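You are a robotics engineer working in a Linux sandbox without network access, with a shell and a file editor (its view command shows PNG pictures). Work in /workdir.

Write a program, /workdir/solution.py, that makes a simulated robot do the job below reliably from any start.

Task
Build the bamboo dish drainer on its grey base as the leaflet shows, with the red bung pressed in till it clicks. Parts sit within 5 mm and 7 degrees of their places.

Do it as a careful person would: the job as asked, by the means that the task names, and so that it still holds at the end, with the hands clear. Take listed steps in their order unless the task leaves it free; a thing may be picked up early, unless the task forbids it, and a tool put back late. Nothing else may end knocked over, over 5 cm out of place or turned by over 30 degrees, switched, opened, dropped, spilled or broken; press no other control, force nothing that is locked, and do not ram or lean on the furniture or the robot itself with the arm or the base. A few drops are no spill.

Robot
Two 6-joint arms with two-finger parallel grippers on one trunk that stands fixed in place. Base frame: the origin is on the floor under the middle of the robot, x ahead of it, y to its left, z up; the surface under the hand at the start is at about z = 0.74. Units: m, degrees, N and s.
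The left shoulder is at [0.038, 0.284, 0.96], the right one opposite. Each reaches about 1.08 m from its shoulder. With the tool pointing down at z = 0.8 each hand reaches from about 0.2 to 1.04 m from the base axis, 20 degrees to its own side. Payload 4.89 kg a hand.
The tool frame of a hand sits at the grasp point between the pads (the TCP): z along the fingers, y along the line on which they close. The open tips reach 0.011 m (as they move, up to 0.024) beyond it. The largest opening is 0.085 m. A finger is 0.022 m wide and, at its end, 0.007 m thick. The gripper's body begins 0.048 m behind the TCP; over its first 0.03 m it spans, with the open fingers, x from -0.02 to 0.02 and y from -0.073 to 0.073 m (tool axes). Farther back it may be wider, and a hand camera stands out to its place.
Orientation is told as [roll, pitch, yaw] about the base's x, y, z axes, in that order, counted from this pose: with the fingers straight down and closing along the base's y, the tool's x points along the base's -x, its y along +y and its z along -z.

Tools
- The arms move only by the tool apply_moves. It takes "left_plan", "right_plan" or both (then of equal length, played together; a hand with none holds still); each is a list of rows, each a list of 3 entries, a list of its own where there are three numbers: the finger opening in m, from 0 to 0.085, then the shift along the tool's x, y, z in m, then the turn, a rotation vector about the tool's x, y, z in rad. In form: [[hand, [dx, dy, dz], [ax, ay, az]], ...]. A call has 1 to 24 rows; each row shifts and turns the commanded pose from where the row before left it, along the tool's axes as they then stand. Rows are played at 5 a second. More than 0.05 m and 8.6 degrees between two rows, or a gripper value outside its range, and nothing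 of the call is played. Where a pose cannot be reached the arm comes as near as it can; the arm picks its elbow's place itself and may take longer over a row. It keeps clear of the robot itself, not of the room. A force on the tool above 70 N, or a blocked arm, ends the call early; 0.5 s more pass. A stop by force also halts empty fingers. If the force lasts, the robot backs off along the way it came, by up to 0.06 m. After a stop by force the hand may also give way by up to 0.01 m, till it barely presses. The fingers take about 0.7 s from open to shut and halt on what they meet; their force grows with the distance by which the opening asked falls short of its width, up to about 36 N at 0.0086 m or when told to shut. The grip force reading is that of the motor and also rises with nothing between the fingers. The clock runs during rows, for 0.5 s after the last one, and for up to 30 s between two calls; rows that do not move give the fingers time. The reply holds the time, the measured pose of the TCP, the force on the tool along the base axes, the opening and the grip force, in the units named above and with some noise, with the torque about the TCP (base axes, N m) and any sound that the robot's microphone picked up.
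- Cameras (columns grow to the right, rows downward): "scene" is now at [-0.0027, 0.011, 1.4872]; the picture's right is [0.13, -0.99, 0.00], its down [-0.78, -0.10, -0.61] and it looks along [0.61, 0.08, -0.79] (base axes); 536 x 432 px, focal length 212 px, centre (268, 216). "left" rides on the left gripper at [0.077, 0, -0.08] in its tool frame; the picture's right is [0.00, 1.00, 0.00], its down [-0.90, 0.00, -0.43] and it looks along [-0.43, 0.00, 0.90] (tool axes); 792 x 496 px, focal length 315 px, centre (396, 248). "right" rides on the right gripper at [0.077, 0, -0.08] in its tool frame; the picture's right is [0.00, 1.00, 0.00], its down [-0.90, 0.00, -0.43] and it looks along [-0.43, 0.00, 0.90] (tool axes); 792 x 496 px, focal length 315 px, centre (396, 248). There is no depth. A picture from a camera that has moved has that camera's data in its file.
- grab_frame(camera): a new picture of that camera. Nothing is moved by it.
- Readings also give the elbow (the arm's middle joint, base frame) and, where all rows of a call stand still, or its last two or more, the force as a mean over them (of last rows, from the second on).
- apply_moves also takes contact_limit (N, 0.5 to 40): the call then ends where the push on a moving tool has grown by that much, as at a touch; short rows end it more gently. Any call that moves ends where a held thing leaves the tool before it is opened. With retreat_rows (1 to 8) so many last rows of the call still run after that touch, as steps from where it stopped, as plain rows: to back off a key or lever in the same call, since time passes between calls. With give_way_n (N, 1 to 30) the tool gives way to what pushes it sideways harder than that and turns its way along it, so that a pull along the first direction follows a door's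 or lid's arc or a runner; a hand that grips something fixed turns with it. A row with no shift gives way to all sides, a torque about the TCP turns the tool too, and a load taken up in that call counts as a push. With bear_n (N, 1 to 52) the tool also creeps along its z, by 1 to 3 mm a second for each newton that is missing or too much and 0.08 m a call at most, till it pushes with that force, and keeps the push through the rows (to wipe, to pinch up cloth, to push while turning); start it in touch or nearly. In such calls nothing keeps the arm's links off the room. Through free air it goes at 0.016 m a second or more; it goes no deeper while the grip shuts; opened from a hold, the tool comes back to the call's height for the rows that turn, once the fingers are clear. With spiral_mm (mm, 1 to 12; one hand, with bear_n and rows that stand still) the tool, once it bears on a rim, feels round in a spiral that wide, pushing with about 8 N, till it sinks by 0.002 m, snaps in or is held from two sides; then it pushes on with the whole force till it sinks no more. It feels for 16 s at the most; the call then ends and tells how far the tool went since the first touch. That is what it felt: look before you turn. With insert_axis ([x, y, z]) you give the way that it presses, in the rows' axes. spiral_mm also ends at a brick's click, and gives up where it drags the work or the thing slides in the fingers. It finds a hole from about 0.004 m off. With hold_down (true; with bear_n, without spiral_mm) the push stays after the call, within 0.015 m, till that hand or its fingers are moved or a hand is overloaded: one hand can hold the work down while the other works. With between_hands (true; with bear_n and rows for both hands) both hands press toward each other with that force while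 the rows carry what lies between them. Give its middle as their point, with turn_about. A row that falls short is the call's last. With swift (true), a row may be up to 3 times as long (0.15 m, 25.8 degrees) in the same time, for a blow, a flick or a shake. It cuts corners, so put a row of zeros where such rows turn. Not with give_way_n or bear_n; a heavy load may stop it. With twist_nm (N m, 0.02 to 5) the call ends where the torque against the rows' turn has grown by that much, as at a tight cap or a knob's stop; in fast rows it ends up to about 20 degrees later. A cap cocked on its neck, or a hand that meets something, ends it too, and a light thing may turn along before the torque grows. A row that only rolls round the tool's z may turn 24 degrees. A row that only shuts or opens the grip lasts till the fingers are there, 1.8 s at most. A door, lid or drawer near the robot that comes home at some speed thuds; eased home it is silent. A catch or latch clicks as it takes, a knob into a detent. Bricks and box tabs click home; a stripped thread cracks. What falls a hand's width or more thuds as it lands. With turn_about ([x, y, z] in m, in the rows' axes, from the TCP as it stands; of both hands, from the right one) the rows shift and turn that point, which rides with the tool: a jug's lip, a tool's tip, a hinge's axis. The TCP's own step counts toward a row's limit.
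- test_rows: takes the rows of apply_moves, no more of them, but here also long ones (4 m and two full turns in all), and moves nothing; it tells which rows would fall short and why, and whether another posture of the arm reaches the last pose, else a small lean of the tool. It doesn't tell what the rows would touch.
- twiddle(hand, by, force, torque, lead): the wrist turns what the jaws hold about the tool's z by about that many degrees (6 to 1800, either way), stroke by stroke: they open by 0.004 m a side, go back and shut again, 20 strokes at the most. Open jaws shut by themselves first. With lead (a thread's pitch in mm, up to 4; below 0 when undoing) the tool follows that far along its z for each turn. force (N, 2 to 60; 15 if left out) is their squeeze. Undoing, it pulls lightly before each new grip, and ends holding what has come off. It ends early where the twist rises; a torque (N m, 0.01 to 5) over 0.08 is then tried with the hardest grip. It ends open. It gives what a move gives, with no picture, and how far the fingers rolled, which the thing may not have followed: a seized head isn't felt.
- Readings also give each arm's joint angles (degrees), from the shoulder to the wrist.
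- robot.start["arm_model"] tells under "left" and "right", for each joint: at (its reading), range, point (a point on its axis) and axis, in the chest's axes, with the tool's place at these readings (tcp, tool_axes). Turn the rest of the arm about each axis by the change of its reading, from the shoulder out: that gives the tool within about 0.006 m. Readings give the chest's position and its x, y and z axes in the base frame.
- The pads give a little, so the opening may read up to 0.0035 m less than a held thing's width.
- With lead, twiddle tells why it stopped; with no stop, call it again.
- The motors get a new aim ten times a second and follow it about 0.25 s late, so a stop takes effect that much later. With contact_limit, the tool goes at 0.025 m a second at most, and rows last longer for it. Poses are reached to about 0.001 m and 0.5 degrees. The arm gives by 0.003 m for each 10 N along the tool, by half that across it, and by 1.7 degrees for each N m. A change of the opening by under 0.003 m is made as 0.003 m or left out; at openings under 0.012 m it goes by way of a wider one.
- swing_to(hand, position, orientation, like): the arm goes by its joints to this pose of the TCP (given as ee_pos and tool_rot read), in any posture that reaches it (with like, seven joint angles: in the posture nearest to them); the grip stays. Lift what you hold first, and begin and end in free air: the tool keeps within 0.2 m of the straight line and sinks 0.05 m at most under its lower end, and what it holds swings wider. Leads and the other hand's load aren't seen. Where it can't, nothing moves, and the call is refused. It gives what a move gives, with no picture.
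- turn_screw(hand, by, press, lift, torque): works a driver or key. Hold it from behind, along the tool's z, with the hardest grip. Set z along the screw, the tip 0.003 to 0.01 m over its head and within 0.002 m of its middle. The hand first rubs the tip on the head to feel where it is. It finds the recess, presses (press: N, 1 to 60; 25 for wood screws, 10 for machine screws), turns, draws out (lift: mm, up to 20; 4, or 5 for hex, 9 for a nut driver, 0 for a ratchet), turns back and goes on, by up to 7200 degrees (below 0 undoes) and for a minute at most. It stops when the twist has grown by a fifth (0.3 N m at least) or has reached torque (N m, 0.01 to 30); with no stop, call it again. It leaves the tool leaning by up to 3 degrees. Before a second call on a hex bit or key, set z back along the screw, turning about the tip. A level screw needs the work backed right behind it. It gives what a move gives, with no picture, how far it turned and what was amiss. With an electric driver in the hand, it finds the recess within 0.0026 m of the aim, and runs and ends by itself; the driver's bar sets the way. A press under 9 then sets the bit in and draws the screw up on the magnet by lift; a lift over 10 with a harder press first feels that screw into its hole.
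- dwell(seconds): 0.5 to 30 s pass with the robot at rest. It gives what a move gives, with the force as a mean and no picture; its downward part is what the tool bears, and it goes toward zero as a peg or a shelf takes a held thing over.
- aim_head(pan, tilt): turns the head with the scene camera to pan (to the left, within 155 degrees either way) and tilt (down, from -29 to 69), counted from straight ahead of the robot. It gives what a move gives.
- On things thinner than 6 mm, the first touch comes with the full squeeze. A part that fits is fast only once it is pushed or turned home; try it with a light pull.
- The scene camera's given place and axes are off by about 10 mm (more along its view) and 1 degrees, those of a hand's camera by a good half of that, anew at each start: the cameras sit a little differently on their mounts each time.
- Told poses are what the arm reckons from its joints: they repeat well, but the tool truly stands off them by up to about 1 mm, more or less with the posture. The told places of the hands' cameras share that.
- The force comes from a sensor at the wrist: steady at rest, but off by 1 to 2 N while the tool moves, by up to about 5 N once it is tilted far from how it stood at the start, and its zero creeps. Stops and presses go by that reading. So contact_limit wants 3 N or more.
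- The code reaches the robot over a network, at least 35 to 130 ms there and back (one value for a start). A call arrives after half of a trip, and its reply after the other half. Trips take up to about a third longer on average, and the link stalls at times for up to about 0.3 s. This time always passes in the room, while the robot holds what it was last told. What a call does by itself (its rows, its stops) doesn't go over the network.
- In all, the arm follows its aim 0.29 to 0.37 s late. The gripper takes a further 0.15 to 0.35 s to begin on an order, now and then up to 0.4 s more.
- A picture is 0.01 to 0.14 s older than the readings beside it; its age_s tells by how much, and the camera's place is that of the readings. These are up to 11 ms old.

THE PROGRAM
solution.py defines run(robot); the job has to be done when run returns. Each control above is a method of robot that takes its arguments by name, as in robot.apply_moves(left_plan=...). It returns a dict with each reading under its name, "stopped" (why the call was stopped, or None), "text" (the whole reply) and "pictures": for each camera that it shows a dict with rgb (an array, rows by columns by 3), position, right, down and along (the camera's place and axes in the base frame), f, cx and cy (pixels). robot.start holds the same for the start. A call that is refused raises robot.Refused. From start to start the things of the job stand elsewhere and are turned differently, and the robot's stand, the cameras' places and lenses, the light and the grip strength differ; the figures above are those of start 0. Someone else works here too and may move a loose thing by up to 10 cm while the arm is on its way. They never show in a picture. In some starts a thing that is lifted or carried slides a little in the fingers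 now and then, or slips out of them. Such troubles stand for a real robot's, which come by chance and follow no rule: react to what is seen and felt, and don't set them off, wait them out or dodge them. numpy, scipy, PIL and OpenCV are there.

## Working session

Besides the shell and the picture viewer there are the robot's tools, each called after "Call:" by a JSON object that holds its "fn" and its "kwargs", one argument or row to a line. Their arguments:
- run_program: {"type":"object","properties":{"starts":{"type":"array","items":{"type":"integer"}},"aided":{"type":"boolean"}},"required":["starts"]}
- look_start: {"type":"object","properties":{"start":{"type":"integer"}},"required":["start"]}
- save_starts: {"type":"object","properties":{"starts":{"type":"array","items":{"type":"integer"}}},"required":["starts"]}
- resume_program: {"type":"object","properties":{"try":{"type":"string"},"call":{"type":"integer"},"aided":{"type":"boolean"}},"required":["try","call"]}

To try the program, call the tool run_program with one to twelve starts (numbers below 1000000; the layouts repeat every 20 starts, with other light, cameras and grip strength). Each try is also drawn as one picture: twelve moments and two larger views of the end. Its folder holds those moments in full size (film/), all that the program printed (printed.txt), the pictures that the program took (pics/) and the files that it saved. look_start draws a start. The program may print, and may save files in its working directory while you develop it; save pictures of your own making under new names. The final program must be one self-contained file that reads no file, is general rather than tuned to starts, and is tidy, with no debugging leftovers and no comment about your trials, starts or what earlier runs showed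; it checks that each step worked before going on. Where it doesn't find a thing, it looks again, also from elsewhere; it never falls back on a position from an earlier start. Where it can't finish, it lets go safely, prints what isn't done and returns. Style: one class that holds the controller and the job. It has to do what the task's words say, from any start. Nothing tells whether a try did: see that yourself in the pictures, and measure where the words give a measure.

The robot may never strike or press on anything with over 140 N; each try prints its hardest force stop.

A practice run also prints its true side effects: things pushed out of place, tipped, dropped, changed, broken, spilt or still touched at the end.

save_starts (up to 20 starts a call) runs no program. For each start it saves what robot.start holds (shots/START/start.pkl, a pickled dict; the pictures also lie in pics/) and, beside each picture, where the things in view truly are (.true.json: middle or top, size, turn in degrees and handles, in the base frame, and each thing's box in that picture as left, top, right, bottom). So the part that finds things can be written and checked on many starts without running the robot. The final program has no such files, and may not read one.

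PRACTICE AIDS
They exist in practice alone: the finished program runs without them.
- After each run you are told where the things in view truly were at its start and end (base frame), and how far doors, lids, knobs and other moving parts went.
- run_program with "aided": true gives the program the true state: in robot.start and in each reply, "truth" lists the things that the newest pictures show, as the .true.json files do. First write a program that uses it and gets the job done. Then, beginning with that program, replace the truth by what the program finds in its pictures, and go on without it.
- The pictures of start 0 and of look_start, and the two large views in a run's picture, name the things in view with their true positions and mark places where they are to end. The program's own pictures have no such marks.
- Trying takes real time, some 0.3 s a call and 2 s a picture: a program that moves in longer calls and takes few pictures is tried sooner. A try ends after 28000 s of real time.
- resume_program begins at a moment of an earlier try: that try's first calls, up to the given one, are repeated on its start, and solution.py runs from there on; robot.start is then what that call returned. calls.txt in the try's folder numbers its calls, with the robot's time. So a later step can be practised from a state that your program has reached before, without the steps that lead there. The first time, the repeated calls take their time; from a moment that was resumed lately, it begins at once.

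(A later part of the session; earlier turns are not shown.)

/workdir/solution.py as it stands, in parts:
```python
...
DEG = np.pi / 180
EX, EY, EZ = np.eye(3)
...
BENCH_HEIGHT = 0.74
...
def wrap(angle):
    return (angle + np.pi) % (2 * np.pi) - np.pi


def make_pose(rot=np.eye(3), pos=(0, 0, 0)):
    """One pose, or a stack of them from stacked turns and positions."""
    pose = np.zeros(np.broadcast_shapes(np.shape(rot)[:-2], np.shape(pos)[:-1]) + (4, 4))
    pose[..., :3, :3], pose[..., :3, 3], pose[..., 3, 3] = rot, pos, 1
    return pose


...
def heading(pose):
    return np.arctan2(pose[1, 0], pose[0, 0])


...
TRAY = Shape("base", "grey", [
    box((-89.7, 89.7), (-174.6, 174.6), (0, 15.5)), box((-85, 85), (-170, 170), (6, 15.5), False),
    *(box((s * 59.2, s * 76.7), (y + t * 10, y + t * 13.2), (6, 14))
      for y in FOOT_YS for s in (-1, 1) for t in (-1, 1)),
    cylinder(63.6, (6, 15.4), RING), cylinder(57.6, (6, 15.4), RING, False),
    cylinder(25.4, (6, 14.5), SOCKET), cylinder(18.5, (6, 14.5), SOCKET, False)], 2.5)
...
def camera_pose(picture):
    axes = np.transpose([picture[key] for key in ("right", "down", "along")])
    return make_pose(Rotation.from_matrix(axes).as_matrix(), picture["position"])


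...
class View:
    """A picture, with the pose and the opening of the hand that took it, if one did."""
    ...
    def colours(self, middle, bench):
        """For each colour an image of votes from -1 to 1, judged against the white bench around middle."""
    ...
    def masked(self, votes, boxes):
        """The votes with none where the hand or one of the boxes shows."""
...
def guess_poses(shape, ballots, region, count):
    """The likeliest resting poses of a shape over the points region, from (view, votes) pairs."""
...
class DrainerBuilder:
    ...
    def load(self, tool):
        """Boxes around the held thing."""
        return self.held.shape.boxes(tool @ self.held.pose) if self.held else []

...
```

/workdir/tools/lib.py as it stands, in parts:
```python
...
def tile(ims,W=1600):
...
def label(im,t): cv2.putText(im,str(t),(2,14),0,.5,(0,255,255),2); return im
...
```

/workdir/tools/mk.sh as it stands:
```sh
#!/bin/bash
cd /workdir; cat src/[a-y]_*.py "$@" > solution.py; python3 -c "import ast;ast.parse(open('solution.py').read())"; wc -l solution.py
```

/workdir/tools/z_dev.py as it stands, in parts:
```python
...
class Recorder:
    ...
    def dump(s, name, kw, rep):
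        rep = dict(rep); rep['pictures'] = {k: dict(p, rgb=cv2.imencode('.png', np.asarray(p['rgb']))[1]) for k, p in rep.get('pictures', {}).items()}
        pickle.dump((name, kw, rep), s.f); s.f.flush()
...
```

Call:
{"fn": "save_starts", "kwargs": {
  "starts": [3040,3041,3042,3043,3044,3045,3046,3047,3048,3049,3050,3051,3052,3053,3054,3055,3056,3057,3058,3059]
}}

```text
shots/3040: start.pkl, pics/000_scene.true.json, pics/000_right.true.json, pics/000_left.true.json
shots/3041: start.pkl, pics/000_scene.true.json, pics/000_right.true.json, pics/000_left.true.json
shots/3042: start.pkl, pics/000_scene.true.json, pics/000_right.true.json, pics/000_left.true.json
shots/3043: start.pkl, pics/000_scene.true.json, pics/000_right.true.json, pics/000_left.true.json
shots/3044: start.pkl, pics/000_scene.true.json, pics/000_right.true.json, pics/000_left.true.json
shots/3045: start.pkl, pics/000_scene.true.json, pics/000_right.true.json, pics/000_left.true.json
shots/3046: start.pkl, pics/000_scene.true.json, pics/000_right.true.json, pics/000_left.true.json
shots/3047: start.pkl, pics/000_scene.true.json, pics/000_right.true.json, pics/000_left.true.json
shots/3048: start.pkl, pics/000_scene.true.json, pics/000_right.true.json, pics/000_left.true.json
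shots/3049: start.pkl, pics/000_scene.true.json, pics/000_right.true.json, pics/000_left.true.json
shots/3050: start.pkl, pics/000_scene.true.json, pics/000_right.true.json, pics/000_left.true.json
shots/3051: start.pkl, pics/000_scene.true.json, pics/000_right.true.json, pics/000_left.true.json
shots/3052: start.pkl, pics/000_scene.true.json, pics/000_right.true.json, pics/000_left.true.json
shots/3053: start.pkl, pics/000_scene.true.json, pics/000_right.true.json, pics/000_left.true.json
shots/3054: start.pkl, pics/000_scene.true.json, pics/000_right.true.json, pics/000_left.true.json
shots/3055: start.pkl, pics/000_scene.true.json, pics/000_right.true.json, pics/000_left.true.json
shots/3056: start.pkl, pics/000_scene.true.json, pics/000_right.true.json, pics/000_left.true.json
shots/3057: start.pkl, pics/000_scene.true.json, pics/000_right.true.json, pics/000_left.true.json
shots/3058: start.pkl, pics/000_scene.true.json, pics/000_right.true.json, pics/000_left.true.json
shots/3059: start.pkl, pics/000_scene.true.json, pics/000_right.true.json, pics/000_left.true.json
```

Call:
{"fn": "save_starts", "kwargs": {
  "starts": [3060,3061,3062,3063,3064,3065,3066,3067,3068,3069,3070,3071,3072,3073,3074,3075,3076,3077,3078,3079]
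}}

```text
shots/3060: start.pkl, pics/000_scene.true.json, pics/000_right.true.json, pics/000_left.true.json
shots/3061: start.pkl, pics/000_scene.true.json, pics/000_right.true.json, pics/000_left.true.json
shots/3062: start.pkl, pics/000_scene.true.json, pics/000_right.true.json, pics/000_left.true.json
shots/3063: start.pkl, pics/000_scene.true.json, pics/000_right.true.json, pics/000_left.true.json
shots/3064: start.pkl, pics/000_scene.true.json, pics/000_right.true.json, pics/000_left.true.json
shots/3065: start.pkl, pics/000_scene.true.json, pics/000_right.true.json, pics/000_left.true.json
shots/3066: start.pkl, pics/000_scene.true.json, pics/000_right.true.json, pics/000_left.true.json
shots/3067: start.pkl, pics/000_scene.true.json, pics/000_right.true.json, pics/000_left.true.json
shots/3068: start.pkl, pics/000_scene.true.json, pics/000_right.true.json, pics/000_left.true.json
shots/3069: start.pkl, pics/000_scene.true.json, pics/000_right.true.json, pics/000_left.true.json
shots/3070: start.pkl, pics/000_scene.true.json, pics/000_right.true.json, pics/000_left.true.json
shots/3071: start.pkl, pics/000_scene.true.json, pics/000_right.true.json, pics/000_left.true.json
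shots/3072: start.pkl, pics/000_scene.true.json, pics/000_right.true.json, pics/000_left.true.json
shots/3073: start.pkl, pics/000_scene.true.json, pics/000_right.true.json, pics/000_left.true.json
shots/3074: start.pkl, pics/000_scene.true.json, pics/000_right.true.json, pics/000_left.true.json
shots/3075: start.pkl, pics/000_scene.true.json, pics/000_right.true.json, pics/000_left.true.json
shots/3076: start.pkl, pics/000_scene.true.json, pics/000_right.true.json, pics/000_left.true.json
shots/3077: start.pkl, pics/000_scene.true.json, pics/000_right.true.json, pics/000_left.true.json
shots/3078: start.pkl, pics/000_scene.true.json, pics/000_right.true.json, pics/000_left.true.json
shots/3079: start.pkl, pics/000_scene.true.json, pics/000_right.true.json, pics/000_left.true.json
```

Call:
{"fn": "save_starts", "kwargs": {
  "starts": [3080,3081,3082,3083,3084,3085,3086,3087,3088,3089,3090,3091,3092,3093,3094,3095,3096,3097,3098,3099]
}}

```text
shots/3080: start.pkl, pics/000_scene.true.json, pics/000_right.true.json, pics/000_left.true.json
shots/3081: start.pkl, pics/000_scene.true.json, pics/000_right.true.json, pics/000_left.true.json
shots/3082: start.pkl, pics/000_scene.true.json, pics/000_right.true.json, pics/000_left.true.json
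shots/3083: start.pkl, pics/000_scene.true.json, pics/000_right.true.json, pics/000_left.true.json
shots/3084: start.pkl, pics/000_scene.true.json, pics/000_right.true.json, pics/000_left.true.json
shots/3085: start.pkl, pics/000_scene.true.json, pics/000_right.true.json, pics/000_left.true.json
shots/3086: start.pkl, pics/000_scene.true.json, pics/000_right.true.json, pics/000_left.true.json
shots/3087: start.pkl, pics/000_scene.true.json, pics/000_right.true.json, pics/000_left.true.json
shots/3088: start.pkl, pics/000_scene.true.json, pics/000_right.true.json, pics/000_left.true.json
shots/3089: start.pkl, pics/000_scene.true.json, pics/000_right.true.json, pics/000_left.true.json
shots/3090: start.pkl, pics/000_scene.true.json, pics/000_right.true.json, pics/000_left.true.json
shots/3091: start.pkl, pics/000_scene.true.json, pics/000_right.true.json, pics/000_left.true.json
shots/3092: start.pkl, pics/000_scene.true.json, pics/000_right.true.json, pics/000_left.true.json
shots/3093: start.pkl, pics/000_scene.true.json, pics/000_right.true.json, pics/000_left.true.json
shots/3094: start.pkl, pics/000_scene.true.json, pics/000_right.true.json, pics/000_left.true.json
shots/3095: start.pkl, pics/000_scene.true.json, pics/000_right.true.json, pics/000_left.true.json
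shots/3096: start.pkl, pics/000_scene.true.json, pics/000_right.true.json, pics/000_left.true.json
shots/3097: start.pkl, pics/000_scene.true.json, pics/000_right.true.json, pics/000_left.true.json
shots/3098: start.pkl, pics/000_scene.true.json, pics/000_right.true.json, pics/000_left.true.json
shots/3099: start.pkl, pics/000_scene.true.json, pics/000_right.true.json, pics/000_left.true.json
```

Call:
{"fn": "save_starts", "kwargs": {
  "starts": [3100,3101,3102,3103,3104,3105,3106,3107,3108,3109,3110,3111,3112,3113,3114,3115,3116,3117,3118,3119]
}}

```text
shots/3100: start.pkl, pics/000_scene.true.json, pics/000_right.true.json, pics/000_left.true.json
shots/3101: start.pkl, pics/000_scene.true.json, pics/000_right.true.json, pics/000_left.true.json
shots/3102: start.pkl, pics/000_scene.true.json, pics/000_right.true.json, pics/000_left.true.json
shots/3103: start.pkl, pics/000_scene.true.json, pics/000_right.true.json, pics/000_left.true.json
shots/3104: start.pkl, pics/000_scene.true.json, pics/000_right.true.json, pics/000_left.true.json
shots/3105: start.pkl, pics/000_scene.true.json, pics/000_right.true.json, pics/000_left.true.json
shots/3106: start.pkl, pics/000_scene.true.json, pics/000_right.true.json, pics/000_left.true.json
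shots/3107: start.pkl, pics/000_scene.true.json, pics/000_right.true.json, pics/000_left.true.json
shots/3108: start.pkl, pics/000_scene.true.json, pics/000_right.true.json, pics/000_left.true.json
shots/3109: start.pkl, pics/000_scene.true.json, pics/000_right.true.json, pics/000_left.true.json
shots/3110: start.pkl, pics/000_scene.true.json, pics/000_right.true.json, pics/000_left.true.json
shots/3111: start.pkl, pics/000_scene.true.json, pics/000_right.true.json, pics/000_left.true.json
shots/3112: start.pkl, pics/000_scene.true.json, pics/000_right.true.json, pics/000_left.true.json
shots/3113: start.pkl, pics/000_scene.true.json, pics/000_right.true.json, pics/000_left.true.json
shots/3114: start.pkl, pics/000_scene.true.json, pics/000_right.true.json, pics/000_left.true.json
shots/3115: start.pkl, pics/000_scene.true.json, pics/000_right.true.json, pics/000_left.true.json
shots/3116: start.pkl, pics/000_scene.true.json, pics/000_right.true.json, pics/000_left.true.json
shots/3117: start.pkl, pics/000_scene.true.json, pics/000_right.true.json, pics/000_left.true.json
shots/3118: start.pkl, pics/000_scene.true.json, pics/000_right.true.json, pics/000_left.true.json
shots/3119: start.pkl, pics/000_scene.true.json, pics/000_right.true.json, pics/000_left.true.json
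```

```bash
cd /workdir && cat > tools/rank.py <<'EOF'
import glob,cv2,numpy as np,pickle
R={}
for d in glob.glob('/workdir/shots/*'):
    k=int(d.split('/')[-1]); r={}
    for h in ('left','right','scene'):
        im=cv2.imread(d+'/pics/000_%s.png'%h)[...,::-1].astype('f4'); g=im.mean(2)
        sm=cv2.GaussianBlur(im,(0,0),2); flat=(sm.min(2)>np.percentile(sm.min(2),75))
        w=np.median(sm[flat],0)
        noise=np.median(abs(g-cv2.GaussianBlur(g,(0,0),1.5))[flat])/w.mean()
        a,b=[np.percentile(abs(cv2.Laplacian(cv2.GaussianBlur(g,(0,0),s),-1)),99.5) for s in (0.6,2.0)]
        fing=np.percentile(g[-90:],45)/w.mean()
        r[h]=dict(white=w.mean(),clip=(im.max(2)>252).mean(),rb=np.log(w[0]/w[2]),rg=np.log(w[0]*w[2]/w[1]**2),noise=noise,sharp=a/b,fing=fing)
    R[k]=r
pickle.dump(R,open('/tmp/rank.pkl','wb'))
for h in ('right','left','scene'):
    for key,sg in (('white',1),('clip',-1),('rb',1),('rb',-1),('rg',1),('rg',-1),('noise',-1),('sharp',1),('fing',-1)):
        if h=='scene' and key in('fing','noise','sharp'): continue
        o=sorted(R,key=lambda k:sg*R[k][h][key])
        print(h,key,'low' if sg>0 else 'high','med %.3g'%R[o[len(o)//2]][h][key],' '.join('%d:%.3g'%(k,R[k][h][key]) for k in o[:6]))
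EOF
python3 tools/rank.py
```

```text
right white low med 188 2:130 3039:143 3090:143 3080:147 3095:148 3055:152
right clip high med 0.00013 16:0.206 3056:0.17 3089:0.117 4:0.0403 5:0.0374 3063:0.0334
right rb low med 0.144 3041:-0.00543 0:0.00115 3076:0.00261 3059:0.00838 3008:0.0136 3094:0.0151
right rb high med 0.142 3051:0.282 2112:0.281 3046:0.279 14:0.279 3080:0.276 3084:0.268
right rg low med -0.0533 3108:-0.125 3047:-0.115 3029:-0.109 3017:-0.0993 3067:-0.0942 3024:-0.0935
right rg high med -0.0533 3044:0.0102 3071:0.00971 3046:0.0094 3111:0.00756 3081:-0.000879 3096:-0.0026
right noise high med 0.0042 3080:0.0106 18:0.00841 3060:0.00821 3023:0.00816 3082:0.00809 3004:0.00803
right sharp low med 5.35 3112:3.06 1002:3.33 3023:3.33 3074:3.35 2032:3.35 3010:3.35
right fing high med 0.232 3038:0.627 3051:0.625 3095:0.576 3047:0.564 3046:0.553 3041:0.541
left white low med 186 3065:136 18:142 15:148 3072:152 3008:153 3091:153
left clip high med 0 3001:0.168 3047:0.0707 3032:0.0392 2082:0.0309 3112:0.0307 2122:0.0132
left rb low med 0.145 3014:-0.055 2:-0.0383 2032:-0.0295 3044:-0.00888 3086:-0.00382 3092:0.0264
left rb high med 0.14 3062:0.266 3088:0.258 3091:0.252 3018:0.251 3000:0.247 3080:0.245
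left rg low med -0.0522 3073:-0.132 3031:-0.127 2:-0.115 3067:-0.109 3065:-0.109 3:-0.105
left rg high med -0.0523 3109:0.024 3061:0.0088 3044:0.00499 3088:0.00281 10:-0.00117 3116:-0.00451
left noise high med 0.00477 3067:0.00962 3065:0.00936 3111:0.00887 3030:0.00881 12:0.00866 3000:0.00862
left sharp low med 5.61 3059:3.4 3034:3.47 3037:3.54 6:3.59 3030:3.62 2096:3.63
left fing high med 0.226 3012:0.701 3059:0.657 3019:0.648 3086:0.644 0:0.633 3003:0.632
scene white low med 167 2056:132 3026:133 3091:137 3012:138 1:139 3108:140
scene clip high med 0.000764 1002:0.122 3078:0.113 2036:0.0952 3084:0.0935 3006:0.0476 3118:0.0469
scene rb low med 0.0935 3003:-0.0934 0:-0.0755 3009:-0.0124 3013:-0.0109 3014:-0.002 3039:0.00489
scene rb high med 0.0928 3103:0.272 3098:0.239 3118:0.236 3018:0.235 1002:0.209 3070:0.209
scene rg low med -0.0461 3031:-0.13 14:-0.109 2096:-0.108 3020:-0.108 3055:-0.107 13:-0.106
scene rg high med -0.0464 3118:0.0434 3018:0.0389 3028:0.0379 3062:0.0372 3088:0.0328 3103:0.0274
```

```bash
cd /workdir && python3 - <<'EOF'
exec(open('/workdir/tools/lib.py').read())
ks=list(range(3000,3120))
ims=[label(cv2.resize(cv2.imread('/workdir/shots/%d/pics/000_scene.png'%k)[40:330,40:500],(160,101),interpolation=cv2.INTER_AREA),k) for k in ks]
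cv2.imwrite('/workdir/v/a.png',tile(ims))
EOF
```

```text
(no output)
```

View /workdir/v/a.png

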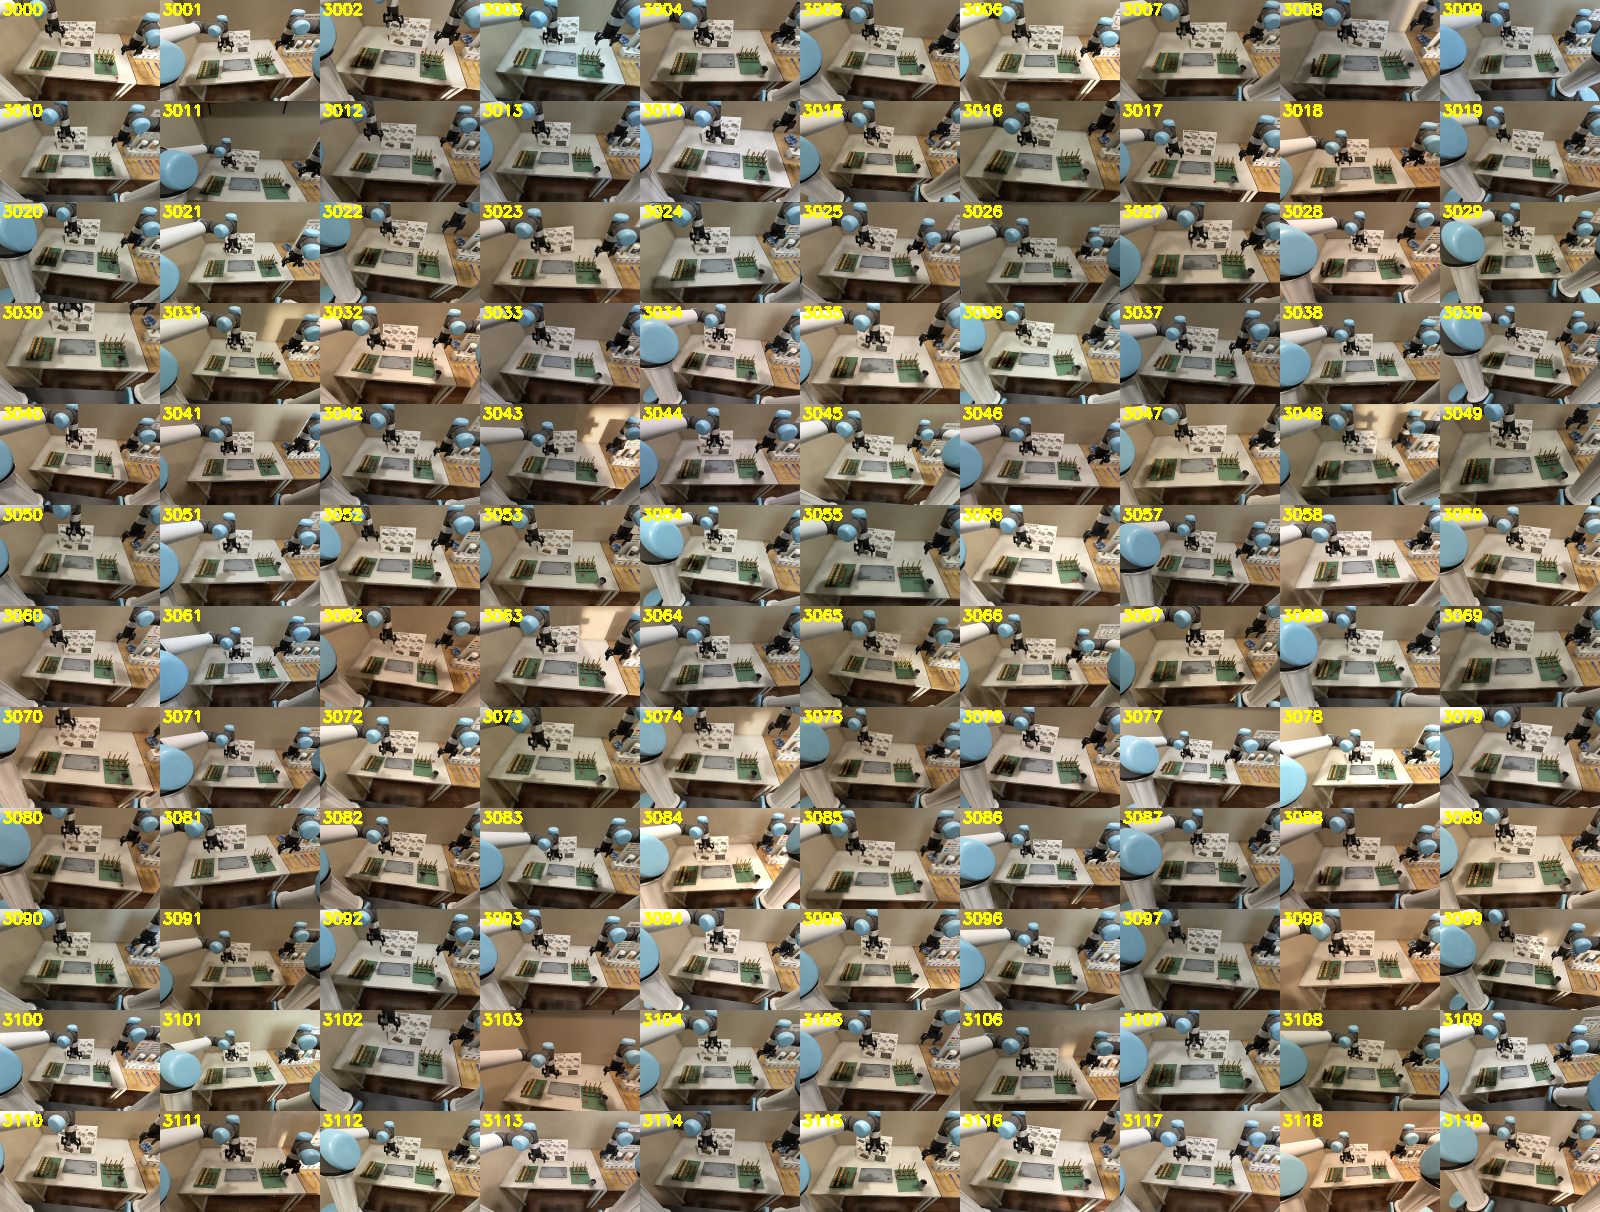

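```bash
cd /workdir && tools/mk.sh tools/z_dev.py tools/z_full.py; wc -l solution.py; cat > /tmp/t.py <<'EOF'
exec(open('/workdir/tools/lib.py').read())
region = np.mgrid[0.3:0.95:0.01, -0.4:0.5:0.01, 0:1].reshape(3, -1).T + BENCH_HEIGHT * EZ
ahead = make_pose(pos=(0.6, 0, BENCH_HEIGHT)); out={}
for d in sorted(glob.glob('/workdir/shots/*')):
    k=int(d.split('/')[-1]); p=pickle.load(open(d+'/start.pkl','rb'))['pictures']['scene']
    view=View(p,camera_pose(p)); votes=view.masked(view.colours(ahead[:3,3],ahead)['grey'],[])
    g=guess_poses(TRAY,[(view,votes)],region,2)
    out[k]=(g[0][1],g[0][0][:2,3],wrap(2*heading(g[0][0]))/2/DEG) if g else (0,np.zeros(2),0)
for lay in range(20):
    ks=[k for k in out if k%20==lay]; m=np.median([out[k][1] for k in ks],0)
    print(lay,m,' '.join('%d:%.2f/%.0f/%.0f'%(k,out[k][0],np.linalg.norm(out[k][1]-m)*1000,out[k][2]) for k in ks if out[k][0]<1.05 or np.linalg.norm(out[k][1]-m)>.04 or abs(out[k][2])>8))
EOF
OMP_NUM_THREADS=1 python3 /tmp/t.py
```

```text
1848 solution.py
1848 solution.py
0 [0.64 0.11] 0:1.11/17/11
1 [ 0.68 -0.04] 
2 [0.58 0.11] 
3 [0.63 0.05] 
4 [0.58 0.01] 
5 [0.63 0.1 ] 
6 [0.73 0.01] 
7 [0.58 0.01] 
8 [0.53 0.  ] 
9 [0.54 0.  ] 
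10 [0.58 0.06] 
11 [ 0.69 -0.  ] 
12 [0.68 0.11] 3072:1.23/41/1
13 [0.69 0.12] 
14 [0.58 0.06] 
15 [0.57 0.05] 
16 [0.57 0.1 ] 
17 [0.72 0.12] 
18 [ 0.74 -0.04] 3078:0.00/742/0
19 [0.58 0.1 ] 
```

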